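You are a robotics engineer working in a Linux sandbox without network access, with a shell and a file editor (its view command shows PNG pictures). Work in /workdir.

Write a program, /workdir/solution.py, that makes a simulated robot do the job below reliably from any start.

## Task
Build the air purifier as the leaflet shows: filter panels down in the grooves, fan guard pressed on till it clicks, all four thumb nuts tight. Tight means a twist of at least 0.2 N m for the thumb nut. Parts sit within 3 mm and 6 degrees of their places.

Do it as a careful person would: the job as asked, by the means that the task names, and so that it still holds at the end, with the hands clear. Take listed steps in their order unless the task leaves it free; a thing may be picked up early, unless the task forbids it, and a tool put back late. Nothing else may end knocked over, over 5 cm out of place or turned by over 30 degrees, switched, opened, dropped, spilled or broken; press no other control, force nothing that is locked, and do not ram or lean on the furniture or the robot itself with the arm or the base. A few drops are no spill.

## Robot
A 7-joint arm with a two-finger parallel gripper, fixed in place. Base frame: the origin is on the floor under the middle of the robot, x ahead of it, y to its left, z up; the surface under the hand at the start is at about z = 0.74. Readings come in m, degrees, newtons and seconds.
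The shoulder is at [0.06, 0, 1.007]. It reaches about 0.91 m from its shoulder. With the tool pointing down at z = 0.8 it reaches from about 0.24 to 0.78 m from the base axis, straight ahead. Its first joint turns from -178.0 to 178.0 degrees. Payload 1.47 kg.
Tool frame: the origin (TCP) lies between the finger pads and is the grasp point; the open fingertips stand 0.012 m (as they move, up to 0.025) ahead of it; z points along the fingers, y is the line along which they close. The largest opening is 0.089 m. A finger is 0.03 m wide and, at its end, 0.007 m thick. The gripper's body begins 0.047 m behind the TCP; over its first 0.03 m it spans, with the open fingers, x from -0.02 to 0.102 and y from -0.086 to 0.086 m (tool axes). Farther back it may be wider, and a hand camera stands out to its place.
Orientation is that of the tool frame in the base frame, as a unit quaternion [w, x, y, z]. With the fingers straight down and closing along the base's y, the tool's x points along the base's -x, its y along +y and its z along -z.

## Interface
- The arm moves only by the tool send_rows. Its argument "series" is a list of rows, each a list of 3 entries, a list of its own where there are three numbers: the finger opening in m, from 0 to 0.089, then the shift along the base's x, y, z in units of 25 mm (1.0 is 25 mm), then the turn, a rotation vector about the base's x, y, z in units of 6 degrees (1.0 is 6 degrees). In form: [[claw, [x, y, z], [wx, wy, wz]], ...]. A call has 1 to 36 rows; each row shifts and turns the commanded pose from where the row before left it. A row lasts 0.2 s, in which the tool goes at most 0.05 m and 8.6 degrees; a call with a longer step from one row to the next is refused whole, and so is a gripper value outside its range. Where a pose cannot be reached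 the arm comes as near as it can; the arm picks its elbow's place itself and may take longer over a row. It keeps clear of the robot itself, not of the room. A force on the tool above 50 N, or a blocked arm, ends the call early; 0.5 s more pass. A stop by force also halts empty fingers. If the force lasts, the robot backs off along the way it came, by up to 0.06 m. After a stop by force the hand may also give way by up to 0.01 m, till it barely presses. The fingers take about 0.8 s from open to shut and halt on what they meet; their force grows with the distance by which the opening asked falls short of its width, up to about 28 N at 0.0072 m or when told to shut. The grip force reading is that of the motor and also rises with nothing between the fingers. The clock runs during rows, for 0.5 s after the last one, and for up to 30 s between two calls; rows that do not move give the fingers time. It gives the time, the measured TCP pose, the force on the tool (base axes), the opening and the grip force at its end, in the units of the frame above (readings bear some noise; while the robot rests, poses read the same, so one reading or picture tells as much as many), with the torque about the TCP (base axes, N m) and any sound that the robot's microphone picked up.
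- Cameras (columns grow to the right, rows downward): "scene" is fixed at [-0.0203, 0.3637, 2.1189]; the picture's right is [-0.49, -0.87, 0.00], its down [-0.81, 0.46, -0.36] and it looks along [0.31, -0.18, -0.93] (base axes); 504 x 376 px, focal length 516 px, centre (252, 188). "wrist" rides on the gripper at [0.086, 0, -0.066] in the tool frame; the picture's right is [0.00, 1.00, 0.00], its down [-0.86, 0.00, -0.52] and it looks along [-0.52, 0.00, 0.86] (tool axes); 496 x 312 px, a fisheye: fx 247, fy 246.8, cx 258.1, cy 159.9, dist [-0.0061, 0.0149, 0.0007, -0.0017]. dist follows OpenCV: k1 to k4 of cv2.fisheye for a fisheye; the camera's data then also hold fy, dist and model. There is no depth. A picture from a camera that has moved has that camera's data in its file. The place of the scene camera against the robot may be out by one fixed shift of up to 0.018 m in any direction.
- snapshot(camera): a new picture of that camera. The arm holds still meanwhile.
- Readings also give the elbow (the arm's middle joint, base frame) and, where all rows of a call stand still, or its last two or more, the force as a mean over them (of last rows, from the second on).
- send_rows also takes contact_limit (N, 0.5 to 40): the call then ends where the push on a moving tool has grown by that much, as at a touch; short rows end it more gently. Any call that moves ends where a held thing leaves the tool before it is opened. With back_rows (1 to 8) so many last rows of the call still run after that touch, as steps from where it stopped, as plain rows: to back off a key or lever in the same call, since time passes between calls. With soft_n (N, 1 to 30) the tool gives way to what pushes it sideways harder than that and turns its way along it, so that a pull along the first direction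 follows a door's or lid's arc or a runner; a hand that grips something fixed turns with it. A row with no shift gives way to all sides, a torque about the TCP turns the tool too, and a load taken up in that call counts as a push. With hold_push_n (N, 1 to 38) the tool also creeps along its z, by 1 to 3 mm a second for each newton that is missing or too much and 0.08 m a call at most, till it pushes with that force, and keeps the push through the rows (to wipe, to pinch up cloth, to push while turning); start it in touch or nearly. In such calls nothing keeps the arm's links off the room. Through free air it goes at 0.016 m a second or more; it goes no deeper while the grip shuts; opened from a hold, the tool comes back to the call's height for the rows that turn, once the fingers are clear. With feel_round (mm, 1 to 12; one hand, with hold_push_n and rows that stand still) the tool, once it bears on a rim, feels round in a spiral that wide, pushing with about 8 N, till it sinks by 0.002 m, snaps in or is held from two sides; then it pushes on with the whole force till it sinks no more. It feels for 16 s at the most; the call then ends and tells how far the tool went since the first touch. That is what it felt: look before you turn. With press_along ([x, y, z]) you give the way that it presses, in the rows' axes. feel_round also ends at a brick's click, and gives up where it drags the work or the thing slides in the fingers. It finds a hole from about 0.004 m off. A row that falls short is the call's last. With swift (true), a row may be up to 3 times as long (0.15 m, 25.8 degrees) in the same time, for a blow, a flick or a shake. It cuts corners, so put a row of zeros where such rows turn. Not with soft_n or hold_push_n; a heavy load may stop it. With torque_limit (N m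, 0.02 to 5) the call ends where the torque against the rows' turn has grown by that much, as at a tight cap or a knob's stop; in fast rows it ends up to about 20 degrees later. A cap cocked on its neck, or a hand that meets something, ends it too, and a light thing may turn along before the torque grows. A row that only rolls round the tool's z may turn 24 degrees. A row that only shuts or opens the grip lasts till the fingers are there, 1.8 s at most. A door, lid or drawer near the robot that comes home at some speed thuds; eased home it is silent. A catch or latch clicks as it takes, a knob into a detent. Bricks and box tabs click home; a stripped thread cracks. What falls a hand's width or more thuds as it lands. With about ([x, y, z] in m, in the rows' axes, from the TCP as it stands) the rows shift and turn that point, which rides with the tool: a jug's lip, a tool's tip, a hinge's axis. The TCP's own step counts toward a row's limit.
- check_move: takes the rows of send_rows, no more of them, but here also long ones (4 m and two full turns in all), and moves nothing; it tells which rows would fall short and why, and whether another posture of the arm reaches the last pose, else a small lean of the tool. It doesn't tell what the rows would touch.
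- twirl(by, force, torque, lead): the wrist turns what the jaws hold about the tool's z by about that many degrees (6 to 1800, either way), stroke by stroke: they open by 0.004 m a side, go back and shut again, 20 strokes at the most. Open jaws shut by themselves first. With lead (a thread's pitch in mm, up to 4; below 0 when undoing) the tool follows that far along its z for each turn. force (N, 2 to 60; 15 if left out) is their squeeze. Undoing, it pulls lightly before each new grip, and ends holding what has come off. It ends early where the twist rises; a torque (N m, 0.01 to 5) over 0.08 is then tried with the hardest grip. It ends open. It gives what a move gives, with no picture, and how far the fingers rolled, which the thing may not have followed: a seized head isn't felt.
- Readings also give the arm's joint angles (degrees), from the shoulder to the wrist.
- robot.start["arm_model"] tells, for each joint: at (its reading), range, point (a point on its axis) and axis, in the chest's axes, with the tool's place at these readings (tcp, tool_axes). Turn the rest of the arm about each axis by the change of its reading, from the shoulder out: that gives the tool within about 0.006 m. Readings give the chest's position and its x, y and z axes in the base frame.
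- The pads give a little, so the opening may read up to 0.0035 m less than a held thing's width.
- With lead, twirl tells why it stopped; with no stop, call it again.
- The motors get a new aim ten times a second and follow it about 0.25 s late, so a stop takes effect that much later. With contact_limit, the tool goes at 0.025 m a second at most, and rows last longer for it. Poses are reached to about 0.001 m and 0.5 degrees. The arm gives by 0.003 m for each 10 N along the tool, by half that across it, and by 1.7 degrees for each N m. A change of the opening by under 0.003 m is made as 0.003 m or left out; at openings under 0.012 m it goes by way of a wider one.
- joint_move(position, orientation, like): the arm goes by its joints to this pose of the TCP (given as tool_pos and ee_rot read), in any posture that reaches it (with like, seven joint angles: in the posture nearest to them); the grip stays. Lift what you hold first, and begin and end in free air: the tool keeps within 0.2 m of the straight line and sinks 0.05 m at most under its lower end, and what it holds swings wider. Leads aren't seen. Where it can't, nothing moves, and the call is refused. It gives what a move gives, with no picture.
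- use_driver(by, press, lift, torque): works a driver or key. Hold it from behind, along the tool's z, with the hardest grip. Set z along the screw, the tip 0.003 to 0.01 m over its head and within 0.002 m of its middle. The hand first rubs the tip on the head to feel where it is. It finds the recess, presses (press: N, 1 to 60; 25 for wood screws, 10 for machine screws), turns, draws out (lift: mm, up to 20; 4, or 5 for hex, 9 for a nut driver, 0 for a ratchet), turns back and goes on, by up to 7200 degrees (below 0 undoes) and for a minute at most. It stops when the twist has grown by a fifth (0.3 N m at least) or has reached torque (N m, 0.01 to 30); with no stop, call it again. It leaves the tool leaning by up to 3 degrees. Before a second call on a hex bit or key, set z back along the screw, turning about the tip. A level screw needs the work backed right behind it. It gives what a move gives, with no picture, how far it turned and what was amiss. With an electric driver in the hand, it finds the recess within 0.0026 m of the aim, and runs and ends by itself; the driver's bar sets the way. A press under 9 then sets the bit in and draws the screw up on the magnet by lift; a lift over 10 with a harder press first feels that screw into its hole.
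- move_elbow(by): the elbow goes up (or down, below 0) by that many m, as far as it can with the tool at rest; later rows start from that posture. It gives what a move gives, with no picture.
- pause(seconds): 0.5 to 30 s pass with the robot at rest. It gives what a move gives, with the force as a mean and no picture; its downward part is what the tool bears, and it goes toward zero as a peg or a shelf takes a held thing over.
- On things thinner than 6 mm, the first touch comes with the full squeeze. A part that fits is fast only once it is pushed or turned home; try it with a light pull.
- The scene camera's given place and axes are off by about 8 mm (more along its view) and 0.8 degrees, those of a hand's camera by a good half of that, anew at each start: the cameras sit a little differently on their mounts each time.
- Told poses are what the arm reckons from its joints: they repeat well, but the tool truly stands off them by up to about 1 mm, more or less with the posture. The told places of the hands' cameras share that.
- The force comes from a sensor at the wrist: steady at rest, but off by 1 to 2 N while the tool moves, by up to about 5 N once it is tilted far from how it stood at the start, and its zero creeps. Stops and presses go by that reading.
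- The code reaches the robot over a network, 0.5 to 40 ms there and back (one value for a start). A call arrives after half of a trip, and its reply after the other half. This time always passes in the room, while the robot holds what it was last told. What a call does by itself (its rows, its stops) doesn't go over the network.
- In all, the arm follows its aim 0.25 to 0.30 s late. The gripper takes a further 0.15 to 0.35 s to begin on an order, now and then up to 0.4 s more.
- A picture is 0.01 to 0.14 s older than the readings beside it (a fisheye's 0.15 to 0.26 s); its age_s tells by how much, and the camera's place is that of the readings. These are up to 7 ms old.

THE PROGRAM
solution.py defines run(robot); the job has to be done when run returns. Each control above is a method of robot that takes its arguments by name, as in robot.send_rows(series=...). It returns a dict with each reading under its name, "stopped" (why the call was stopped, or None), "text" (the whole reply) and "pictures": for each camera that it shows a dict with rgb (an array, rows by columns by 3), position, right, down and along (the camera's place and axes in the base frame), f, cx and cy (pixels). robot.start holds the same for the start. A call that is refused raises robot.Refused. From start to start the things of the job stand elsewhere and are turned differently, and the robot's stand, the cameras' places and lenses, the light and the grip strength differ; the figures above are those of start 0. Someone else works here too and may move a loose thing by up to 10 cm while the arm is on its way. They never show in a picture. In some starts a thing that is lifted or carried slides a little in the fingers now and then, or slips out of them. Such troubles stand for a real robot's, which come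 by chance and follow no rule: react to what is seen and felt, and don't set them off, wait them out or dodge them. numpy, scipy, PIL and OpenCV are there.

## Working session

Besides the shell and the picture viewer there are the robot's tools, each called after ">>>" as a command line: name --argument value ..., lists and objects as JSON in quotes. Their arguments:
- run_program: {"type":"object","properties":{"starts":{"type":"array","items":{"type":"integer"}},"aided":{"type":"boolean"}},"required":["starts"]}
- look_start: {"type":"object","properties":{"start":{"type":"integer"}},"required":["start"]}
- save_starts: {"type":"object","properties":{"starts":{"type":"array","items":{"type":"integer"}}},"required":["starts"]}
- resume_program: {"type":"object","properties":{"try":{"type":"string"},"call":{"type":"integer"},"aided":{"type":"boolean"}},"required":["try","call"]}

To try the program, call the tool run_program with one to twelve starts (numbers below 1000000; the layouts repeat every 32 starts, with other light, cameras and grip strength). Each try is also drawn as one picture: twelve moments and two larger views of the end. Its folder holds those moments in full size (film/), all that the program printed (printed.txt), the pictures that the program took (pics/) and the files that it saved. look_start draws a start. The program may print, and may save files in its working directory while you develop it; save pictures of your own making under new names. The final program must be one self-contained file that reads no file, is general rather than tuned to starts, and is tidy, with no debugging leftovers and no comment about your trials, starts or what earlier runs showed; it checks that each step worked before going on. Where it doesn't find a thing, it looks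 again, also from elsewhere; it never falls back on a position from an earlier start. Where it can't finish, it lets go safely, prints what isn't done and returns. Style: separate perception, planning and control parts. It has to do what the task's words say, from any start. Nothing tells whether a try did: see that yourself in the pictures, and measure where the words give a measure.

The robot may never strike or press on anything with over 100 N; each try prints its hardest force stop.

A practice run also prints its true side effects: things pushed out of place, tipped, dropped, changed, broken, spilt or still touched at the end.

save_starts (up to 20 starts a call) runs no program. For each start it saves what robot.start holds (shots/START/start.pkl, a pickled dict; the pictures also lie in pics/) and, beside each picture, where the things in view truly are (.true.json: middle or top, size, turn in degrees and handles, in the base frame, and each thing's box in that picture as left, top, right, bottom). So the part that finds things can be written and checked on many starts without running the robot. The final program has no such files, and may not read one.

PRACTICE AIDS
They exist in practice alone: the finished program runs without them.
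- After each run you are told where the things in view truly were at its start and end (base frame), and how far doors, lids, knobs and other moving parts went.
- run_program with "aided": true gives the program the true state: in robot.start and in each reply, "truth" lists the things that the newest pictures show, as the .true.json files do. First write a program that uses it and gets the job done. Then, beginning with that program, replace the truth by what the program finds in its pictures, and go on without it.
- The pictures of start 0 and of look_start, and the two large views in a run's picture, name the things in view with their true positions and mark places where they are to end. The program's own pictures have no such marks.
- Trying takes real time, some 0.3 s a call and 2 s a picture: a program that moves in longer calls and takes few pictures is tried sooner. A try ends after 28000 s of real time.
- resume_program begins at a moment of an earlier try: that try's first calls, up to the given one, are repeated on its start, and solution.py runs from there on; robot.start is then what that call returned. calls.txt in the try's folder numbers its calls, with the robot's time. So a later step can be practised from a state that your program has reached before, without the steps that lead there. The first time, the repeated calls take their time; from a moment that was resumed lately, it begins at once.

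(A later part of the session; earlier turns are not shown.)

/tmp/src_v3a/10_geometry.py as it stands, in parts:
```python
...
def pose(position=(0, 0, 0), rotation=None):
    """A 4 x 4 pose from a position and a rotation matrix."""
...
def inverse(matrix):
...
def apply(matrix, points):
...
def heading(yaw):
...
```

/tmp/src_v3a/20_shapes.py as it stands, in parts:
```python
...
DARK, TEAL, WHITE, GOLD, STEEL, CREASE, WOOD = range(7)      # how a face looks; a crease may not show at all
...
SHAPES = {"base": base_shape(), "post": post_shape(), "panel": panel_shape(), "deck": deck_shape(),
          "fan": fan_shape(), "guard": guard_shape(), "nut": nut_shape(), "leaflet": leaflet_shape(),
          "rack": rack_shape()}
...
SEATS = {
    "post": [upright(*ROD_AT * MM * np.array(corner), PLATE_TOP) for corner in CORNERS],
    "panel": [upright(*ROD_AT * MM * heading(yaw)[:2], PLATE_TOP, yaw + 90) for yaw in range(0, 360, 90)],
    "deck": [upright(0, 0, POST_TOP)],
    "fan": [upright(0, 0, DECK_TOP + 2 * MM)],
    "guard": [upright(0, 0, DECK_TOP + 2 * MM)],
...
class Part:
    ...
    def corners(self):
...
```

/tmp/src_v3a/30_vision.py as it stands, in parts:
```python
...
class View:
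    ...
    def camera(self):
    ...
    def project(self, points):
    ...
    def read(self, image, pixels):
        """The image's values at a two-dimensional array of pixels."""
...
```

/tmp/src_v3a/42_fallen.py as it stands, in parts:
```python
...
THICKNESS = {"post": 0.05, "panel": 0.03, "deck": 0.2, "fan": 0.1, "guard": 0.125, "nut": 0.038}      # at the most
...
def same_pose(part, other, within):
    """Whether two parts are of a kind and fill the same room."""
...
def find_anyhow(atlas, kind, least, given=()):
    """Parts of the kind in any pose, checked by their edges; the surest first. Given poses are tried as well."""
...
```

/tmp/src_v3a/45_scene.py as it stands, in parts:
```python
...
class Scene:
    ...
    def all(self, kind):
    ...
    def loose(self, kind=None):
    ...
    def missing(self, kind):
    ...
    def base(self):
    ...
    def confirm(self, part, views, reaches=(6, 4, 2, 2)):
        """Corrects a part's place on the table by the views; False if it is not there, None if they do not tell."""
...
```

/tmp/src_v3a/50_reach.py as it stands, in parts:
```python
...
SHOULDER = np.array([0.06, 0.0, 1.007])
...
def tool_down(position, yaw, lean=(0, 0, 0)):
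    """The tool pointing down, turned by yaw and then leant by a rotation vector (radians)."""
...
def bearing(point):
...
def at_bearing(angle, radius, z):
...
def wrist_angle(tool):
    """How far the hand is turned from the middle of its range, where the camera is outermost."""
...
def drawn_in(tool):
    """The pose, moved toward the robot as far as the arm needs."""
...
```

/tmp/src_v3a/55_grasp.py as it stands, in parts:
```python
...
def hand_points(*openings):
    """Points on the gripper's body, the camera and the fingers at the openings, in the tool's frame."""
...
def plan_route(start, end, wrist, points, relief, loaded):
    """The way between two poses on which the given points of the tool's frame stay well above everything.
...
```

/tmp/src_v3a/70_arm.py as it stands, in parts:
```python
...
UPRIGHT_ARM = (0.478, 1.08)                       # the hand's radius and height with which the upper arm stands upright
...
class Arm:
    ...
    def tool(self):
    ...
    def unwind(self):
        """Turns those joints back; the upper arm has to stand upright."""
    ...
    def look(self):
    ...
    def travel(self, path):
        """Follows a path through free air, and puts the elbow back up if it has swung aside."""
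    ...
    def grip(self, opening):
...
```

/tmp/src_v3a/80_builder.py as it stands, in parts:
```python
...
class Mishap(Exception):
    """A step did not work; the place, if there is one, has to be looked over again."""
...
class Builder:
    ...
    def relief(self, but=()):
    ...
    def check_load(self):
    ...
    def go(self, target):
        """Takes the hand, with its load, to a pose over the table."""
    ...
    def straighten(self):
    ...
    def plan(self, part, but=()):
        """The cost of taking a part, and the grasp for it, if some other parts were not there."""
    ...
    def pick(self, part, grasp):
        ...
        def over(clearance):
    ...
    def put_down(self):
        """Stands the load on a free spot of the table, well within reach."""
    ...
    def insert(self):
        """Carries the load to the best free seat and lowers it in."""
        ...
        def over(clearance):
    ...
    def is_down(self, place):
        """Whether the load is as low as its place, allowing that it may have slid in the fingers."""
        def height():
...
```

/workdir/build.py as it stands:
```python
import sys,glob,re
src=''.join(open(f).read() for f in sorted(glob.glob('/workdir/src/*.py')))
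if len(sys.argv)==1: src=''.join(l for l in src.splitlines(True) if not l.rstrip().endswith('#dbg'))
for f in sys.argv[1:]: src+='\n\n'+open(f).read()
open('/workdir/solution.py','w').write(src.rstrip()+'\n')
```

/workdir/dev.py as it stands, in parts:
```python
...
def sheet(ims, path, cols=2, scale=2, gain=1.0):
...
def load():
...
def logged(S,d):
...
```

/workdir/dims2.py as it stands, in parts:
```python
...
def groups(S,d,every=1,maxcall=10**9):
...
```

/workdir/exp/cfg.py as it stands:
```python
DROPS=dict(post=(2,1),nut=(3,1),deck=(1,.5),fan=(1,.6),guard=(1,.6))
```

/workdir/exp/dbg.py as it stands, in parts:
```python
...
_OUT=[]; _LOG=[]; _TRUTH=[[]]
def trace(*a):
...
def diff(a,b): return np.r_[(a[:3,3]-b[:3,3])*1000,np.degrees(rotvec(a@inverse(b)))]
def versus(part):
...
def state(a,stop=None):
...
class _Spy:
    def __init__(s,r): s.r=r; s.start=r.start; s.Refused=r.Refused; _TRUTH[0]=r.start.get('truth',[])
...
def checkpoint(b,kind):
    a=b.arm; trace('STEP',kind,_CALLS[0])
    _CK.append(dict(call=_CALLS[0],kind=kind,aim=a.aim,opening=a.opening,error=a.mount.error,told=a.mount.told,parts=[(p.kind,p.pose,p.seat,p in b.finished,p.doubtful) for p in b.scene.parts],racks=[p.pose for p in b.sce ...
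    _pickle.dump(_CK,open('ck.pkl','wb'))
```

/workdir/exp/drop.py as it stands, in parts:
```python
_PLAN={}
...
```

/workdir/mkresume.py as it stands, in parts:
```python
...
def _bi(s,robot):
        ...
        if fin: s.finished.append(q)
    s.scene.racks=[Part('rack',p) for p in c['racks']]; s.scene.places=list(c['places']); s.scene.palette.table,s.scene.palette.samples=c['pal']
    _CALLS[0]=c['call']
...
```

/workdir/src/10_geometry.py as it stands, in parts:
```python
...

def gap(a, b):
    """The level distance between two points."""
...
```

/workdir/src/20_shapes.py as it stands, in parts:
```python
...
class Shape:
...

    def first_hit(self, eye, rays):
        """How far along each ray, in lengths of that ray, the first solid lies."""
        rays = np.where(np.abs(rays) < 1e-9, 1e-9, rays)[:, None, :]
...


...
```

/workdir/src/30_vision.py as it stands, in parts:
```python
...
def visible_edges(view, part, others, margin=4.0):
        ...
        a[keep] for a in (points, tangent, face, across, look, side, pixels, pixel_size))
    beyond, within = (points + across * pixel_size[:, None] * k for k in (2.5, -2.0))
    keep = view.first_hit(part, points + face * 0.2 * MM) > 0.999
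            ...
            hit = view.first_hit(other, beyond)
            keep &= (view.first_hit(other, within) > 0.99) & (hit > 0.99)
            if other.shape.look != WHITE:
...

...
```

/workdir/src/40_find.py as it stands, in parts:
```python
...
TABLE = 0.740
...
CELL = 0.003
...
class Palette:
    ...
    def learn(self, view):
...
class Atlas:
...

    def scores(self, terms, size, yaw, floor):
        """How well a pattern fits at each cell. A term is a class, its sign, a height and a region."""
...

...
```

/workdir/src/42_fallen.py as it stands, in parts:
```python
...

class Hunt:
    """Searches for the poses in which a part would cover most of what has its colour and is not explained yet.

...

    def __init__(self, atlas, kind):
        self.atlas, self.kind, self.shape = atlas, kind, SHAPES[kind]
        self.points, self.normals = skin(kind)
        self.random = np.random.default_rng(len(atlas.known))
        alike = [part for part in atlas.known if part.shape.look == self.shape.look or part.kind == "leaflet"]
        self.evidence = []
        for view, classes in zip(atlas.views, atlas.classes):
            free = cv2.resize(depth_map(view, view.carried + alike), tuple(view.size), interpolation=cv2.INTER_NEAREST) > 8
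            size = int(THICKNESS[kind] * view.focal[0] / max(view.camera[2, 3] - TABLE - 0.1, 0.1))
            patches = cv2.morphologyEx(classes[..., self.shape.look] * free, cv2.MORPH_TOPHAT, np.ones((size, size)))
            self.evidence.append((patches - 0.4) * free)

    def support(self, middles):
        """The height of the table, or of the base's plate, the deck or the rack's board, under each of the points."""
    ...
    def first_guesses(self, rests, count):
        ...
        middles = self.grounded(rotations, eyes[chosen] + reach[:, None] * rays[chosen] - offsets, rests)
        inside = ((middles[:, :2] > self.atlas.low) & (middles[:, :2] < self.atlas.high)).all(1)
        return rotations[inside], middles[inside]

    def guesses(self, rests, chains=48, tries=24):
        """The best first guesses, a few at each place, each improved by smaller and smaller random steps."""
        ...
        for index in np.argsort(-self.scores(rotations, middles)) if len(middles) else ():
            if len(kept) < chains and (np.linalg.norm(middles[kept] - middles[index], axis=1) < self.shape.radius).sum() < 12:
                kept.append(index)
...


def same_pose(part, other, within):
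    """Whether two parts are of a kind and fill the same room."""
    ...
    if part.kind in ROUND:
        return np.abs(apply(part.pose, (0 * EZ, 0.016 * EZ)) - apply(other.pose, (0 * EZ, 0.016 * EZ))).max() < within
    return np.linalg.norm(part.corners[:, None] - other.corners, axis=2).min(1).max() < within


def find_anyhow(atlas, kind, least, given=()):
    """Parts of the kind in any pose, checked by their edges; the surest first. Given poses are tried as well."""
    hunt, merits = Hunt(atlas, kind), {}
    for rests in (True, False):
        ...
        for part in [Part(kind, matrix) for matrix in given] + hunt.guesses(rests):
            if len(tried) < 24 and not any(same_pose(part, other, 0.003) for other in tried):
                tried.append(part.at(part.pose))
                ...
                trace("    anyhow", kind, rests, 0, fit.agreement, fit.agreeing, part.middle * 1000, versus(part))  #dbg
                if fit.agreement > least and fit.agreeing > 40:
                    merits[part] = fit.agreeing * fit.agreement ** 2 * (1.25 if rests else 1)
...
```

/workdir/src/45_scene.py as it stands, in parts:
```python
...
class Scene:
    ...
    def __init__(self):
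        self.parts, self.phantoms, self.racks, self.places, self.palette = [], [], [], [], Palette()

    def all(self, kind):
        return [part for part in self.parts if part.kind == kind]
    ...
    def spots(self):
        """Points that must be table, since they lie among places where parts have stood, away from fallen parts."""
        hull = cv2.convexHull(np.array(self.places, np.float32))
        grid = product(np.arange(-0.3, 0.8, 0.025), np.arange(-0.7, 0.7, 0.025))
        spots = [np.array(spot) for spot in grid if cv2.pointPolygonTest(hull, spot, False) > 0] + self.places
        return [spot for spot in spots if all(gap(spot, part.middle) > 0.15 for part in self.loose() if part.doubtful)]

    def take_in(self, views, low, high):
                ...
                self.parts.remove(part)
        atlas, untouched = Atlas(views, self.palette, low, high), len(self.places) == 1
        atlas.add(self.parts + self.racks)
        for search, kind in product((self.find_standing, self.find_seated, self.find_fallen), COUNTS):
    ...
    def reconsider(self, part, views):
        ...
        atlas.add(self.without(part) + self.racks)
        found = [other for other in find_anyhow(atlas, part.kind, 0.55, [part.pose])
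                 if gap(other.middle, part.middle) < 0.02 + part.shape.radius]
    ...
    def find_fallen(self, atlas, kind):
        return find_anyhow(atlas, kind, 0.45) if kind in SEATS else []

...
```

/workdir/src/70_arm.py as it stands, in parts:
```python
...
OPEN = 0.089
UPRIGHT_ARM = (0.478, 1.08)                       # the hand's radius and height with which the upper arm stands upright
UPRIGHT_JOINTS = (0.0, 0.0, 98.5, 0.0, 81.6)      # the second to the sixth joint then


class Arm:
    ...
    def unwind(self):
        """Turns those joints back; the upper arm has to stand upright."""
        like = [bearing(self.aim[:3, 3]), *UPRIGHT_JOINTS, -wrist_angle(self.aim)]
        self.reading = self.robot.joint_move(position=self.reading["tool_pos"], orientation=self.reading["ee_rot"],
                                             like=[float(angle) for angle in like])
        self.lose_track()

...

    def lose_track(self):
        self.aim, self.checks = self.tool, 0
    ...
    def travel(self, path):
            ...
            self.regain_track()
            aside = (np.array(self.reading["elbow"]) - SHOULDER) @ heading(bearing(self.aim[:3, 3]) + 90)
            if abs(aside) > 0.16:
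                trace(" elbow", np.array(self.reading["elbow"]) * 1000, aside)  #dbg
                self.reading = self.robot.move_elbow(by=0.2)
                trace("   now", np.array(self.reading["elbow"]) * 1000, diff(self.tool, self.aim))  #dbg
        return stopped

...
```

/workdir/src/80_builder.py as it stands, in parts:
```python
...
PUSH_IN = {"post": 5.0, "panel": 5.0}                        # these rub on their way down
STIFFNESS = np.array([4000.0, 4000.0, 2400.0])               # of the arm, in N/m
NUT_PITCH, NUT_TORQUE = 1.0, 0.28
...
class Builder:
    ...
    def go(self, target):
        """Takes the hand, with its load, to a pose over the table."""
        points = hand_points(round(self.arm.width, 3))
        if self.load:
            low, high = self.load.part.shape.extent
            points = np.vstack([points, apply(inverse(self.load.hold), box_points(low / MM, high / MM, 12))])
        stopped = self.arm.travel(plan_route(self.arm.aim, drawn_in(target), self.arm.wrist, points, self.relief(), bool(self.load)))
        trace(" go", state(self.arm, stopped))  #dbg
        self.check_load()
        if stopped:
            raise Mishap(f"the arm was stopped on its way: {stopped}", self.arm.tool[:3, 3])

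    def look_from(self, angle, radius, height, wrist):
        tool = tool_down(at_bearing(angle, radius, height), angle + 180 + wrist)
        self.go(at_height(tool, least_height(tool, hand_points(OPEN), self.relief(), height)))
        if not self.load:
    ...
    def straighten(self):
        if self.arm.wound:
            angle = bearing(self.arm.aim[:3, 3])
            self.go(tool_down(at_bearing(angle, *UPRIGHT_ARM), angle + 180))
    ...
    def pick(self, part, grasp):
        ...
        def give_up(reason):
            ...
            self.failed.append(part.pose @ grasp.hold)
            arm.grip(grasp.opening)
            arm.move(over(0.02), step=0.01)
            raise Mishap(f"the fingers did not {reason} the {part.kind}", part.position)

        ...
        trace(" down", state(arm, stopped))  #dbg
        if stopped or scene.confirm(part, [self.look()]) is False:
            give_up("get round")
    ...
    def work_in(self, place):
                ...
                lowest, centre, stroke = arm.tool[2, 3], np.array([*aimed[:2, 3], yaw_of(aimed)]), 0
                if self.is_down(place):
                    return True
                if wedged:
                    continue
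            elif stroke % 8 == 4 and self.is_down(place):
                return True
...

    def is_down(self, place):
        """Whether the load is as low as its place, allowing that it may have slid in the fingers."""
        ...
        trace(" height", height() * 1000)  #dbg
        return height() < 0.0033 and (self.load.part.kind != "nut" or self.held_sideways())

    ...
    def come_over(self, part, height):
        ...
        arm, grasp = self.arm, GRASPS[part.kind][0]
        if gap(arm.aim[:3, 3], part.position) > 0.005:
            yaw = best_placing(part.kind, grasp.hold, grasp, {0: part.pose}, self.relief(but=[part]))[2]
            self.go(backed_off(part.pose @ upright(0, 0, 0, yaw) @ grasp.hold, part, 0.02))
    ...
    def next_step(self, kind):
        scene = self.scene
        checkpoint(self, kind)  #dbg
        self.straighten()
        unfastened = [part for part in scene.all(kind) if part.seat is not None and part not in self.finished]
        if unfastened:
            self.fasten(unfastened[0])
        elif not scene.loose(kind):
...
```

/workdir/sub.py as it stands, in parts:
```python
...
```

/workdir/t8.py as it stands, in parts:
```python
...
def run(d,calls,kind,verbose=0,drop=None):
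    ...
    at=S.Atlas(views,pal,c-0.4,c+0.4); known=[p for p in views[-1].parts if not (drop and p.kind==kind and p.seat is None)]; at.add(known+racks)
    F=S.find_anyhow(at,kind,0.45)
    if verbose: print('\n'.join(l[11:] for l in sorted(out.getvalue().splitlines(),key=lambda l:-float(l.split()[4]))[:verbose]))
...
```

```bash
cd /workdir && grep -nE " go |unwound|STEP|shut" runs/021_start36/out.txt | awk -F: '$1>60 && $1<314' | sed -E 's/off\[[^]]*\] //; s/F\[[^]]*\] //' | awk '{printf "%s %s %s%s %s %s %s| ",$2,$3,$5,$7,$8,$9,$10}' | cut -c1-2500; grep -B1 unwound runs/018_start2/out.txt | cut -c1-100 | head; python mkresume.py 021_start36 117; cat > exp/unw.py <<'EOF'
def run(robot):
    _OUT.append(open('out.txt','w')); b=Builder(_Spy(robot)); a=b.arm
    angle=bearing(a.aim[:3,3]); b.go(tool_down(at_bearing(angle,*UPRIGHT_ARM),angle+180))
    print(a.reading['joint angles'])
    a.unwind(); print(a.reading['joint angles'],a.reading['text'][:300])
    for out,up,j2 in ((0.0,0.02,0),(0.03,0,5),(0.08,0,15)):
        if not a.wound: break
        p=at_bearing(angle,UPRIGHT_ARM[0]+out,UPRIGHT_ARM[1]+up)
        a.reading=a.robot.joint_move(position=[float(x) for x in p],orientation=a.reading['ee_rot'],like=[float(angle),j2,0,98.5+j2,0,81.6,0]); print(out,up,a.reading['joint angles'],a.reading['time_s'],a.reading['text'][:100])
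EOF
python build.py exp/dbg.py exp/resume.py exp/unw.py
```

```text
shut #53 z86.8j[56 50 -25 -8]| go #57 z155.4j[50 25 -40 -14]| go #58 z290.3j[51 3 -24 -91]| go #61 z289.4j[36 29 -33 -98]| go #63 z290.4j[56 38 -62 71]| go #65 z289.6j[78 22 -88 72]| post 66    | go #67 z340.3j[80 0 -77 0]| unwound #68 z340.5j[77 0 -74 0]| go #70 z129.8j[86 24 -47 -35]| shut #75 z87.3j[83 29 -43 -37]| go #78 z215.1j[81 14 -62 -23]| go #79 z290.0j[96 -12 -54 -81]| go #82 z290.2j[66 27 -59 -105]| go #84 z289.8j[79 50 -90 60]| go #87 z289.7j[130 12 -126 81]| post 88    | go #89 z339.8j[130 0 -120 0]| unwound #90 z339.8j[129 0 -120 0]| go #91 z301.3j[147 -9 -119 136]| go #93 z299.5j[138 -12 -109 53]| go #95 z299.2j[131 -26 -92 -25]| go #98 z299.5j[139 -12 -109 -121]| go #101 z230.1j[151 -10 -124 -7]| shut #106 z187.8j[151 -14 -124 -4]| go #107 z242.9j[122 1 -129 -5]| post 117    | 
 go #306 t561 z340.4 off[-0.0 0.2 0.2] F[-0.6 -0.3 0.4] w0.0 j[150 -29 -80 22]  
 unwound #307 t564 z340.5 off[0.0 0.0 0.0] F[-0.3 -0.1 0.5] w0.0 j[56 0 -6 0]  
```

>>> resume_program --try "021_start36" --call 117 --aided true

```text
start 36: the program ran to its end; ended at 295 s after 4 calls; force stops 0; side effects: none; picture: runs/022_start36/film.png
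truly, at the start (base frame, m): purifier base middle [0.456, 0.021, 0.807], turned -91.0 degrees; corner post middle [0.443, 0.368, 0.785], turned -116.0 degrees; corner post middle [0.257, 0.349, 0.785], turned -179.0 degrees; corner post middle [0.563, 0.435, 0.785], turned 39.0 degrees; corner post middle [0.244, 0.244, 0.785], turned -69.0 degrees; filter panel middle [0.343, 0.219, 0.794], turned -98.0 degrees; filter panel middle [0.402, 0.211, 0.794], turned -98.0 degrees; filter panel middle [0.462, 0.202, 0.794], turned -98.0 degrees; filter panel middle [0.521, 0.194, 0.794], turned -98.0 degrees; fan deck middle [0.488, -0.211, 0.755], turned -95.0 degrees; fan unit middle [0.277, -0.068, 0.756], turned -9.0 degrees; fan guard middle [0.33, -0.396, 0.766], turned -178.0 degrees; thumb nut middle [0.682, -0.34, 0.748], turned -72.0 degrees; thumb nut middle [0.298, -0.278, 0.748], turned -125.0 degrees; thumb nut middle [0.634, -0.374, 0.748], turned -6.0 degrees; thumb nut middle [0.497, -0.34, 0.748], turned 94.0 degrees
truly, at the end (base frame, m): purifier base middle [0.456, 0.021, 0.807], turned -91.0 degrees; corner post middle [0.52, -0.046, 0.81], turned 179.0 degrees; corner post middle [0.257, 0.349, 0.785], turned -179.0 degrees; corner post middle [0.655, 0.167, 0.756], turned -138.0 degrees; corner post middle [0.244, 0.244, 0.785], turned -69.0 degrees; filter panel middle [0.343, 0.219, 0.794], turned -98.0 degrees; filter panel middle [0.402, 0.211, 0.794], turned -98.0 degrees; filter panel middle [0.462, 0.202, 0.794], turned -98.0 degrees; filter panel middle [0.521, 0.194, 0.794], turned -98.0 degrees; fan deck middle [0.488, -0.211, 0.755], turned -95.0 degrees; fan unit middle [0.277, -0.068, 0.756], turned -9.0 degrees; fan guard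 middle [0.33, -0.396, 0.766], turned -178.0 degrees; thumb nut middle [0.682, -0.34, 0.748], turned -72.0 degrees; thumb nut middle [0.298, -0.278, 0.748], turned -125.0 degrees; thumb nut middle [0.634, -0.374, 0.748], turned -6.0 degrees; thumb nut middle [0.497, -0.34, 0.748], turned 94.0 degrees
[118.4, 0.4, -124.3, 98.7, 0.1, 81.4, 0.0]
[118.1, 0.9, -124.1, 99.1, 0.1, 81.0, -0.1] time_s: 288.0
tool_pos: [0.5352, -0.0483, 1.0798]
ee_rot: [0.006, 0.999, -0.051, 0.003]
ft_force: [-0.3, -0.2, -0.1]
moment: [0.02, -0.06, 0.01]
width: 0.0441
grip_force: 0.1
joint angles: [118.1, 0.9, -124.1, 99.1, 0.1, 81.0, -0.1]
elbow: [0.1098, -0.001, 1.3]
chest position: [-0.0001, -0.0001, 1.0
0.0 0.02 [117.5, 0.3, -123.1, 95.3, -0.5, 84.4, 0.4] 291.2 time_s: 291.2
tool_pos: [0.5351, -0.0483, 1.1007]
ee_rot: [0.006, 0.999, -0.051, 0.003]
ft_force: [-
0.03 0 [-5.8, 5.5, 0.3, 92.0, -0.7, 82.0, 0.5] 295.2 time_s: 295.2
tool_pos: [0.5657, -0.0515, 1.0803]
ee_rot: [0.006, 0.999, -0.052, 0.005]
ft_force: [-
```

```bash
cd /workdir && python - <<'EOF'
import re,glob,numpy as np
for pat in ('runs/021_*/out.txt','runs/01[67]_*/out.txt'):
    H=[];sw=[]
    for f in sorted(glob.glob(pat)):
        L=open(f).read().splitlines()
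        for i,l in enumerate(L):
            if 'sideways' in l:
                a,b=map(float,re.search(r'\[(\S+) (\S+)\]',l).groups()); h=float(L[i-1].split()[-1]) if 'height' in L[i-1] else np.nan
                nxt=next((x for x in L[i+1:i+40] if 'MISHAP' in x or 'STEP' in x or 'slide' in x or 'lowered' in x),'')
                H.append('%.1f/%.0f%s'%(h,b-a,'' if 'STEP' in nxt else '!' if 'MISHAP' in nxt else '~'))
            m=re.search(r'^ go .*j\[(\S+) (\S+) (\S+) (\S+)\]',l)
            if m: j=np.radians([float(x) for x in m.groups()]); sw.append(abs(np.sin(j[1])*np.sin(j[2])))
    print(' '.join(H)); print(len(sw),[round(float(np.mean(np.array(sw)>t)),3) for t in (0.15,0.2,0.25,0.3,0.4,0.5)] if sw else '')
EOF
sed -n 1095,1130p runs/021_start15/out.txt | grep -E "assembly|held|go" | cut -c1-140 | tail -9
```

```text
1.7/5! 0.4/9 2.7/6 3.0/8 0.5/14 0.7/8 0.6/6 0.6/6 0.2/7 0.3/7 2.9/3 1.0/9 0.4/9 0.2/7 2.9/9 3.2/4
1094 [0.339, 0.264, 0.19, 0.15, 0.079, 0.045]
  held 1 0.93 57 [0.0 0.0 0.0 0.0 -0.0 -0.0] vs truth -2.3 0.3 -1.4 yaw 0.0 tilt 0.2/0
  held 1 0.83 60 [-0.0 -0.0 -0.1 -0.0 -0.0 0.0] vs truth -2.0 0.1 -1.1 yaw 0.0 tilt 0.2/0
  assembly 0.58 168 0.23 [0.2 1.2 0.1 0.0 0.0 -0.4] vs truth -0.5 -0.1 -0.3 yaw 0.5 tilt 0.0/0
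 go #526 t1165 z225.1 off[0.2 -0.2 0.0] F[0.2 -0.1 0.2] w42.4 j[-30 -21 28 119]  
 go #529 t1170 z225.2 off[0.1 -0.1 0.1] F[0.4 -0.2 0.3] w88.8 j[-18 -20 17 39]  
 go #531 t1174 z225.2 off[0.0 -0.2 0.1] F[0.3 -0.0 0.5] w88.8 j[-4 -19 4 -46]  
 go #533 t1178 z225.0 off[0.0 -0.1 -0.1] F[0.3 -0.2 0.4] w88.8 j[8 -19 -6 -127]  
  assembly 0.70 936 0.09 [-0.1 0.5 0.4 -0.0 0.0 -0.1] vs truth -0.6 0.4 -0.0 yaw 0.5 tilt 0.0/0
 go #535 t1181 z289.9 off[0.0 -0.2 -0.1] F[0.3 -0.3 0.2] w88.8 j[8 -33 7 -94]  Traceback (most recent call last):
  File "<stdin>", line 8, in <module>
ValueError: could not convert string to float: '0.1]'
```

```bash
cd /workdir && python - <<'EOF'
import dev,numpy as np
S=dev.load(); V=dev.logged(S,'021_start15'); ks=[k for k in sorted(V) if 512<k<529]; print(ks)
ims=[]
for k in ks[:5]:
    v=V[k]; T=[t for t in v.truth if t['name']=='thumb nut']; t=min(T,key=lambda t:np.linalg.norm(np.array(t['centre'])-v.tool[:3,3])); print(k,t['centre'],t['tilt'],np.round(v.tool[:3,3],4))
    c=v.project(np.array(t['centre'])).astype(int); ims.append(v.rgb[c[1]-45:c[1]+45,c[0]-50:c[0]+50])
dev.sheet(ims,'o.png',cols=5,scale=3.3,gain=1.5)
b=[p for p in v.parts if p.kind=='base'][0]; print([np.round((b.pose@s)[:3,3],4) for s in S.SEATS['nut']])
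EOF
sed -n 1085,1118p runs/021_start15/out.txt | grep -E "assembly|go|STEP" | cut -c1-140
```

```text
[514, 516, 519, 525, 528]
514 [0.431, 0.008, 0.904] 0 [0.4301 0.0083 0.9245]
516 [0.431, 0.008, 0.894] 0 [0.4298 0.0082 0.914 ]
519 [0.431, 0.008, 0.88] 0 [0.4301 0.0081 0.9004]
525 [0.414, 0.018, 0.876] 90 [0.4306 0.0077 0.9307]
528 [0.414, 0.018, 0.876] 90 [0.43   0.0087 0.9651]
[array([0.367 , 0.1244, 0.8631]), array([0.251 , 0.0613, 0.8631]), array([ 0.3141, -0.0546,  0.8631]), array([0.4301, 0.0085, 0.8631])]
STEP nut 505
 go #507 t1137 z54.9 off[-0.1 0.3 -0.1] F[0.4 -0.1 0.1] w41.6 j[-33 -14 1 27]  
 go #513 t1147 z184.3 off[0.2 -0.5 -0.1] F[0.5 -0.2 0.1] w26.5 j[-12 -16 13 -1]  
  assembly 0.88 101 0.19 [0.4 -1.7 0.3 0.0 0.0 0.5] vs truth -0.6 -1.3 -0.1 yaw 1.0 tilt 0.0/0
```

View /workdir/o.png

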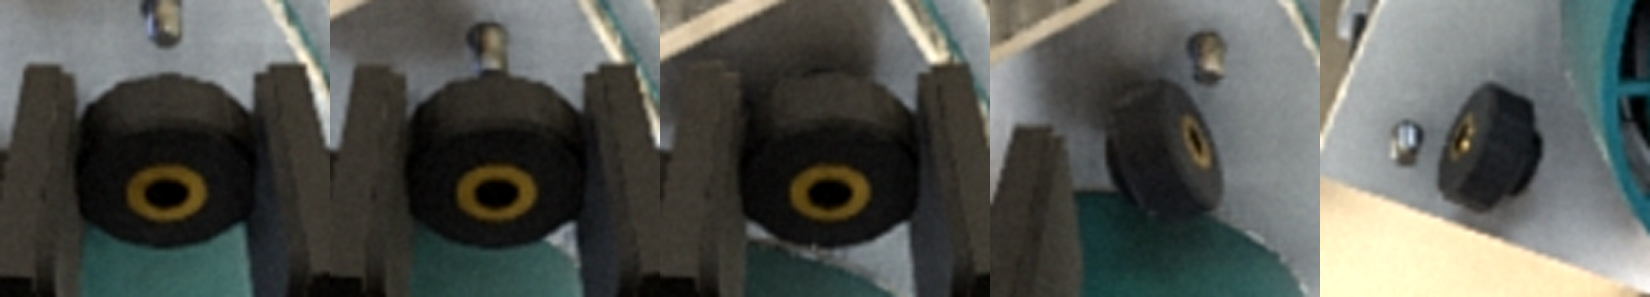

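```bash
cd /workdir && python - <<'EOF'
from sub import sub
# posture
sub('70','''UPRIGHT_ARM = (0.478, 1.08)                       # the hand's radius and height with which the upper arm stands upright
UPRIGHT_JOINTS = (0.0, 0.0, 98.5, 0.0, 81.6)      # the second to the sixth joint then''',
'''UPRIGHT_ARM = (0.478, 1.08)                       # the hand's radius and height with which the upper arm stands upright
PLAIN_ARM = (0.508, 1.08)                         # the same a little farther out
PLAIN_JOINTS = (5.5, 0.0, 92.0, 0.0, 82.0)        # the second to the sixth joint there''')
sub('70','''        like = [bearing(self.aim[:3, 3]), *UPRIGHT_JOINTS, -wrist_angle(self.aim)]
        self.reading = self.robot.joint_move(position=self.reading["tool_pos"], orientation=self.reading["ee_rot"],
                                             like=[float(angle) for angle in like])
''','''        angle = bearing(self.aim[:3, 3])
        self.reading = self.robot.joint_move(position=at_bearing(angle, *PLAIN_ARM).tolist(), orientation=self.reading["ee_rot"],
                                             like=np.array([angle, *PLAIN_JOINTS, -wrist_angle(self.aim)]).tolist())
''')
sub('70','''            aside = (np.array(self.reading["elbow"]) - SHOULDER) @ heading(bearing(self.aim[:3, 3]) + 90)
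            if abs(aside) > 0.16:
                trace(" elbow", np.array(self.reading["elbow"]) * 1000, aside)  #dbg
                self.reading = self.robot.move_elbow(by=0.2)
                trace("   now", np.array(self.reading["elbow"]) * 1000, diff(self.tool, self.aim))  #dbg
''','''            if abs(np.sin(np.radians(self.reading["joint angles"][1:3])).prod()) > 0.3:
                trace(" elbow", state(self))  #dbg
                self.reading = self.robot.move_elbow(by=0.2)
                trace("   now", state(self))  #dbg
''')
sub('70','''    def lose_track(self):''','''    def short_of(self, target):
        return np.linalg.norm(self.tool[:3, 3] - target[:3, 3]) > 0.004

    def lose_track(self):''')
sub('80','''        stopped = self.arm.travel(plan_route(self.arm.aim, drawn_in(target), self.arm.wrist, points, self.relief(), bool(self.load)))
        trace(" go", state(self.arm, stopped))  #dbg
        self.check_load()
        if stopped:
            raise Mishap(f"the arm was stopped on its way: {stopped}", self.arm.tool[:3, 3])
''','''        for _ in range(2):
            stopped = arm.travel(plan_route(arm.aim, target, arm.wrist, points, self.relief(), bool(self.load)))
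            trace(" go", state(arm, stopped))  #dbg
            self.check_load()
            if stopped:
                raise Mishap(f"the arm was stopped on its way: {stopped}", arm.tool[:3, 3])
            if not arm.short_of(target):
                break
''')
sub('80','''        points = hand_points(round(self.arm.width, 3))
''','''        arm, target, points = self.arm, drawn_in(target), hand_points(round(self.arm.width, 3))
''')
sub('80','''        tool = tool_down(at_bearing(angle, radius, height), angle + 180 + wrist)
''','''        self.straighten()
        tool = tool_down(at_bearing(angle, radius, height), angle + 180 + wrist)
''')
sub('80','''        if self.arm.wound:
''','''        if self.arm.wound and not self.load:
''')
sub('80','''        arm.grip(grasp.opening)
        self.go(over(0.014))
''','''        self.straighten()
        arm.grip(grasp.opening)
        self.go(over(0.014))
''')
sub('80','''        if stopped or scene.confirm(part, [self.look()]) is False:''','''        if stopped or arm.short_of(part.pose @ grasp.hold) or scene.confirm(part, [self.look()]) is False:''')
sub('80','''        checkpoint(self, kind)  #dbg
        self.straighten()
''','''        checkpoint(self, kind)  #dbg
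''')
sub('80','''        if gap(arm.aim[:3, 3], part.position) > 0.005:
''','''        if gap(arm.aim[:3, 3], part.position) > 0.005 or arm.wound:
            self.straighten()
''')
# nut seating
sub('80','''                if self.is_down(place):
                    return True
                if wedged:''','''                if self.is_down(place, SLACK.get(load.part.kind, MOST_SLACK)):
                    return True
                if wedged:''')
sub('80','''            elif stroke % 8 == 4 and self.is_down(place):''','''            elif stroke % 8 == 7 and self.is_down(place, MOST_SLACK):''')
sub('80','def is_down(self, place):','def is_down(self, place, slack):')
sub('80','return height() < 0.0033 and','return height() < slack and')
sub('80','''STIFFNESS =''','''SLACK, MOST_SLACK = {"nut": 0.0012}, 0.0033                  # how high a part that is down may seem, at once and after a search
STIFFNESS =''')
# search
sub('20','''    def first_hit(self, eye, rays):
        """How far''','''    def contains(self, points):
        points = points[:, None]
        radii = np.linalg.norm(points[..., :2] - self.tubes[:, :2], axis=2)
        levels = np.dstack([radii, np.broadcast_to(points[..., 2], radii.shape)])
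        return (((points > self.low) & (points < self.high)).all(2).any(1)
                | ((levels > self.tubes[:, 2::2]) & (levels < self.tubes[:, 3::2])).all(2).any(1))

    def first_hit(self, eye, rays):
        """How far''')
sub('42','''    def __init__(self, atlas, kind):
        self.atlas, self.kind, self.shape = atlas, kind, SHAPES[kind]
''','''    def __init__(self, atlas, kind, table):
        self.atlas, self.kind, self.shape, self.table = atlas, kind, SHAPES[kind], table
''')
sub('42','''        self.evidence = []
        for view, classes in zip(atlas.views, atlas.classes):
            free = cv2.resize(depth_map(view, view.carried + alike), tuple(view.size), interpolation=cv2.INTER_NEAREST) > 8
            size = int(THICKNESS[kind] * view.focal[0] / max(view.camera[2, 3] - TABLE - 0.1, 0.1))
            patches = cv2.morphologyEx(classes[..., self.shape.look] * free, cv2.MORPH_TOPHAT, np.ones((size, size)))
            self.evidence.append((patches - 0.4) * free)
''','''        self.evidence = []
        for view, classes in zip(atlas.views, atlas.classes):
            free, colour = beside(view, alike), classes[..., self.shape.look]
            if self.shape.look == DARK:      # a dark face that mirrors a lamp looks white
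                colour = np.minimum(colour + classes[..., WHITE] * beside(view, atlas.known), 1)
            size = int(THICKNESS[kind] * view.focal[0] / max(view.camera[2, 3] - TABLE - 0.1, 0.1))
            self.evidence.append((cv2.morphologyEx(colour * free, cv2.MORPH_TOPHAT, np.ones((size, size))) - 0.4) * free)
''')
sub('42','''class Hunt:''','''def beside(view, parts):
    """The pixels that show neither the hand nor any of the parts."""
    return cv2.resize(depth_map(view, view.carried + parts), tuple(view.size), interpolation=cv2.INTER_NEAREST) > 8


class Hunt:''')
sub('42','''        inside = ((middles[:, :2] > self.atlas.low) & (middles[:, :2] < self.atlas.high)).all(1)
''','''        inside = ((middles[:, :2] > self.atlas.low) & (middles[:, :2] < self.atlas.high)).all(1)
        inside &= np.array([within(self.table, middle) > 0 for middle in middles])
''')
sub('42','''    def guesses(self, rests, chains=48, tries=24):''','''    def clashes(self, part):
        """Whether the part would lie within one that is known."""
        core = apply(part.pose, self.shape.middle + 0.5 * self.points)
        return any(other.shape.contains(apply(inverse(other.pose), core)).mean() > 0.25 for other in self.atlas.known)

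    def guesses(self, rests, chains=48, tries=24):''')
sub('42','.sum() < 12:','.sum() < 8:')
sub('42','def find_anyhow(atlas, kind, least, given=()):','def find_anyhow(atlas, kind, table, least, given=()):')
sub('42','Hunt(atlas, kind), {}','Hunt(atlas, kind, table), {}')
sub('42','''            if len(tried) < 24 and not any(same_pose(part, other, 0.003) for other in tried):''','''            if len(tried) < 28 and not any(same_pose(part, other, 0.003) for other in tried) and not hunt.clashes(part):''')
sub('42','and fit.agreeing > 40:','and fit.agreeing > 40 and not hunt.clashes(part):')
sub('42','def same_pose(part, other, within):','def same_pose(part, other, tolerance):')
sub('42','.max() < within\n    return','.max() < tolerance\n    return')
sub('42','.min(1).max() < within','.min(1).max() < tolerance')
sub('10','''def gap(a, b):''','''def within(outline, point):
    """How far a point lies within an outline on the table; below zero outside it."""
    return cv2.pointPolygonTest(outline, (float(point[0]), float(point[1])), True)


def gap(a, b):''')
sub('40','''    def scores(self, terms, size, yaw, floor):''','''    def table_outline(self, places):
        """The outline of the largest patch of table that the views show, and of some places on it."""
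        patches, count = ndimage.label(ndimage.binary_opening(self.layer(TABLE)[..., TAN] > 0.6, iterations=3))
        largest = 1 + np.argmax([*np.bincount(patches.ravel())[1:count + 1], 0])
        cells = self.low + CELL * np.argwhere(patches == largest)[:, ::-1]
        return cv2.convexHull(np.vstack([cells, places]).astype(np.float32))

    def scores(self, terms, size, yaw, floor):''')
sub('45','''self.palette = [], [], [], [], Palette()
''','''self.palette = [], [], [], [], Palette()
        self.table = None
''')
sub('45','''        hull = cv2.convexHull(np.array(self.places, np.float32))''','''        hull = cv2.convexHull(np.array(self.places, np.float32))''')
sub('45','cv2.pointPolygonTest(hull, spot, False) > 0','within(hull, spot) > 0')
sub('45','''        atlas, untouched = Atlas(views, self.palette, low, high), len(self.places) == 1
''','''        atlas, untouched = Atlas(views, self.palette, low, high), self.table is None
        if untouched:
            self.table = atlas.table_outline(self.base.corners[:, :2])
''')
sub('45','find_anyhow(atlas, part.kind, 0.55,','find_anyhow(atlas, part.kind, self.table, 0.55,')
sub('45','find_anyhow(atlas, kind, 0.45)','find_anyhow(atlas, kind, self.table, 0.45)')
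sub('30','''    beyond, within = (points''','''    beyond, inside = (points''')
sub('30','view.first_hit(other, within)','view.first_hit(other, inside)')
EOF
sed -i 's/places=list(b.scene.places),/places=list(b.scene.places),table=b.scene.table,/' exp/dbg.py
sed -i "s/s.scene.places=list(c\['places'\]);/s.scene.places=list(c['places']); s.scene.table=c.get('table',np.array([[[0.2,-0.7]],[[0.9,-0.7]],[[0.9,0.7]],[[0.2,0.7]]],np.float32));/" mkresume.py
cat > tmp/a5.py <<'EOF'
import sys; sys.path.insert(0,'/workdir')
import dev,numpy as np,cv2,glob,os,pickle
S=dev.load(); ims=[]; out={}
for d in [os.path.basename(x) for x in sorted(glob.glob('runs/021_*')+glob.glob('runs/017_*'))][:18]:
    V=dev.logged(S,d); views=[V[k] for k in sorted(V) if not V[k].parts]; pal=S.Palette()
    for v in views[:-4]: pal.learn(v)
    at=S.Atlas(views,pal,*S.WHOLE_TABLE); P=np.array([t['centre'][:2] for v in views for t in v.truth if t['name'] in dev.KIND]); o=at.table_outline(P[:1]); out[d]=o
    im=np.ascontiguousarray(at.layer(S.TABLE)[...,[3,1,2]]*200); cv2.polylines(im,[((o-at.low)/S.CELL).astype(np.int32)],True,(255,255,255),2); ims.append(im[::2,::2]); print(d[4:],round(min(S.within(o,p) for p in P),3),end='; ')
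dev.sheet(ims,'o.png',cols=6,scale=1); pickle.dump(out,open('tmp/tables.pkl','wb'))
EOF
python tmp/a5.py
```

```text
start0 0.026; start10 0.076; start11 0.047; start12 0.102; start13 0.043; start2 0.113; start3 0.072; start4 0.033; start5 0.047; start6 0.077; start7 0.045; start8 0.044; start14 0.048; start15 0.054; start33 0.145; start35 0.064; start36 0.036; start41 0.06; 
```

View /workdir/o.png

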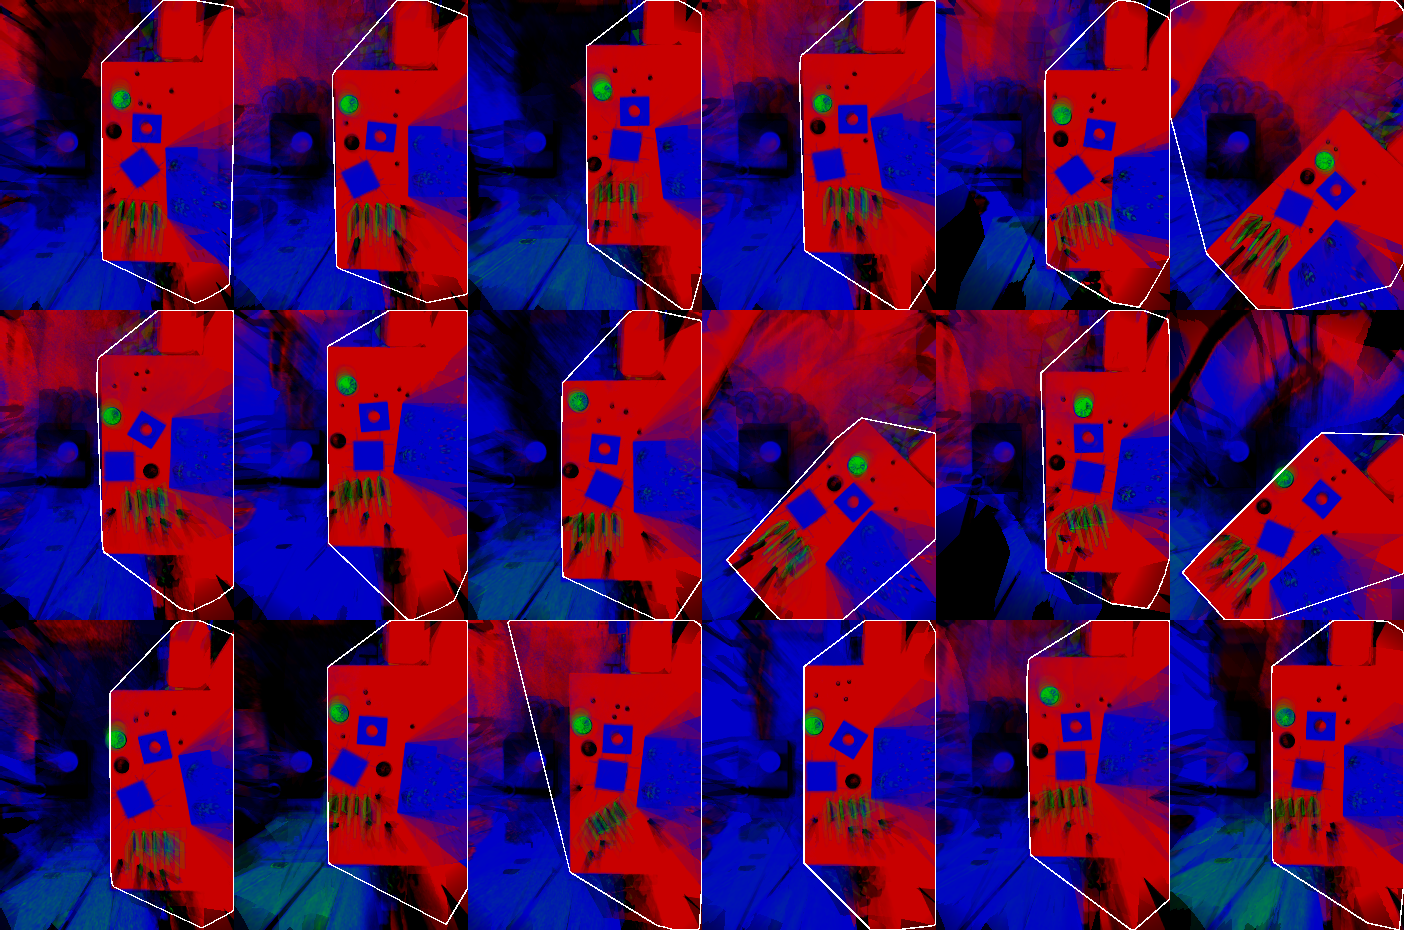

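```bash
cd /workdir && python - <<'EOF'
from sub import sub
sub('40','[..., TAN] > 0.6, iterations=3','[..., TAN] > 0.93, iterations=3')
sub('42','within(self.table, middle) > 0 for','within(self.table, middle) > -0.02 for')
EOF
python tmp/a5.py; echo; sed -i 's/F=S.find_anyhow(at,kind,0.45)/F=S.find_anyhow(at,kind,pickle.load(open("tmp\/tables.pkl","rb")).get(d.replace("019","021")),0.45)/' t8.py
cat > tmp/a1.py <<'EOF'
import sys; sys.path.insert(0,'/workdir')
from t8 import *
run('021_start35',[66,68,70,72],'post',3)
run('021_start35',list(range(166,187,2)),'post',3)
run('019_start36',[296,298,300,302],'post',0)
run('017_start6',[381,383,385,387],'nut',0,True)
run('017_start6',[682,684,686,688],'nut',0,True)
run('017_start6',[718,720,722,724],'nut',0,True)
run('017_start6',[726,728,730,732],'nut',0,True)
EOF
python tmp/a1.py
```

```text
start0 -0.386; start10 -0.238; start11 -0.486; start12 -0.413; start13 -0.456; start2 -0.088; start3 -0.429; start4 -0.383; start5 -0.379; start6 -0.398; start7 -0.434; start8 -0.344; start14 0.043; start15 -0.218; start33 -0.478; start35 -0.247; start36 -0.436; start41 -0.161; 
post False 0 0.58 45 [375.5 -87.0 947.0] vs truth 17.5 -320.0 188.0 yaw -27.4 tilt 129.6/90
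post False 0 0.57 44 [370.4 -99.0 940.9] vs truth 12.4 -332.0 181.9 yaw 34.3 tilt 129.8/90
post True 0 0.48 38 [715.8 -114.9 753.9] vs truth 212.8 -339.9 -10.1 yaw -5.4 tilt 90.0/90
021_start35 66 post 5.7s ['17.5 -320.0 188.0 yaw -27.4 tilt 129.6/90']
post True 0 0.31 106 [505.1 210.7 795.2] vs truth 2.1 -14.3 31.2 yaw -11.5 tilt 0.0/90
post True 0 0.30 68 [514.1 177.6 754.0] vs truth 11.1 -47.4 -10.0 yaw -38.3 tilt 90.0/90
post True 0 0.30 80 [685.0 -37.0 785.2] vs truth 251.0 -56.0 -24.8 yaw 4.6 tilt 0.0/0
021_start35 166 post 12.1s []
019_start36 296 post 7.7s ['-0.7 0.8 -0.4 yaw -0.3 tilt 0.0/0']
017_start6 381 nut 2.8s ['6.5 131.1 -117.6 yaw 0.0 tilt 90.0/0']
017_start6 682 nut 3.8s []
017_start6 718 nut 4.2s ['-73.0 166.2 41.4 yaw 0.0 tilt 107.7/0', '-94.8 201.5 27.3 yaw 0.0 tilt 139.6/0', '-20.6 -41.2 -71.0 yaw 0.0 tilt 109.4/0']
017_start6 726 nut 4.1s ['-58.3 143.7 53.6 yaw 0.0 tilt 32.4/0', '-56.5 -11.5 38.3 yaw 0.0 tilt 46.2/0', '-44.5 101.5 -105.1 yaw 0.0 tilt 124.2/0', '208.7 51.0 -93.8 yaw 0.0 tilt 54.2/0', '-0.9 -26.2 -64.7 yaw 0.0 tilt 98.1/0', '-15.1 -43.3 -78.4 yaw 0.0 tilt 91.9/0']
```

```bash
cd /workdir && python - <<'EOF'
from sub import sub
sub('40','[..., TAN] > 0.93, iterations=3','[..., TAN] > 0.6, iterations=3')
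EOF
python tmp/a5.py >/dev/null; python tmp/a1.py | cut -c1-200
```

```text
post True 0 0.85 262 [502.6 225.5 764.0] vs truth -0.4 0.5 -0.0 yaw 1.3 tilt 90.0/90
post True 0 0.85 262 [502.6 225.5 764.0] vs truth -0.4 0.5 -0.0 yaw 1.2 tilt 90.0/90
post False 0 0.82 253 [503.0 225.4 763.7] vs truth -0.0 0.4 -0.3 yaw 0.5 tilt 88.8/90
021_start35 66 post 6.7s ['-0.4 0.5 -0.0 yaw 1.3 tilt 90.0/90', '16.8 -320.9 187.3 yaw -28.5 tilt 129.5/90']
post True 0 0.80 246 [503.3 225.2 763.8] vs truth 0.3 0.2 -0.2 yaw -1.9 tilt 90.0/90
post True 0 0.80 246 [503.3 225.2 763.8] vs truth 0.3 0.2 -0.2 yaw -1.9 tilt 90.0/90
post True 0 0.78 241 [503.2 225.2 763.8] vs truth 0.2 0.2 -0.2 yaw -1.8 tilt 90.0/90
021_start35 166 post 13.2s ['0.3 0.2 -0.2 yaw -1.9 tilt 90.0/90']
019_start36 296 post 7.0s ['-0.7 0.8 -0.4 yaw -0.3 tilt 0.0/0', '-8.4 48.1 46.7 yaw 2.2 tilt 44.0/0']
017_start6 381 nut 5.2s ['0.5 -0.2 -0.4 yaw 0.0 tilt 42.0/42', '87.8 141.6 2.4 yaw 0.0 tilt 75.3/42']
017_start6 682 nut 5.2s ['1.6 -0.6 0.4 yaw 0.0 tilt 42.0/42']
017_start6 718 nut 5.8s ['0.1 -0.3 -0.2 yaw 0.0 tilt 180.0/180']
017_start6 726 nut 5.5s ['0.2 -0.6 0.0 yaw 0.0 tilt 180.0/180']
```

```bash
cd /workdir
cat > exp/pdrop.py <<'EOF'
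DROPS=dict(panel=(4,1))
_ns=Builder.next_step
def _next(s,kind):
    if kind=='panel':
        if not _PLAN['panel'] or not [p for p in s.scene.loose('panel') if not p.doubtful]: raise SystemError
        checkpoint(s,kind); part=min([p for p in s.scene.loose('panel') if not p.doubtful],key=lambda p:s.plan(p)[0]); g=s.plan(part)[1]
        if not g: part.doubtful=True; return
        s.pick(part,g); s.insert() if g.firm else s.put_down()
    else: _ns(s,kind)
Builder.next_step=_next
_rec=Builder.recover
def _recover(s,m):
    _rec(s,m); checkpoint(s,'after'); seen={tuple(t['centre']):t for e in _LOG[-4:] for t in e['truth'] if t['name']=='filter panel'}
    trace('PANELS',[(t['centre'],t['tilt'],t['foot_top_z']) for t in seen.values() if t['tilt']>3 or abs(t['centre'][2]-0.794)>0.002],[versus(p)[9:] for p in s.scene.loose('panel') if p.doubtful],s.scene.missing('panel'))
Builder.recover=_recover
EOF
python build.py exp/dbg.py exp/cfg.py exp/drop.py exp/pdrop.py
```

```text
(no output)
```

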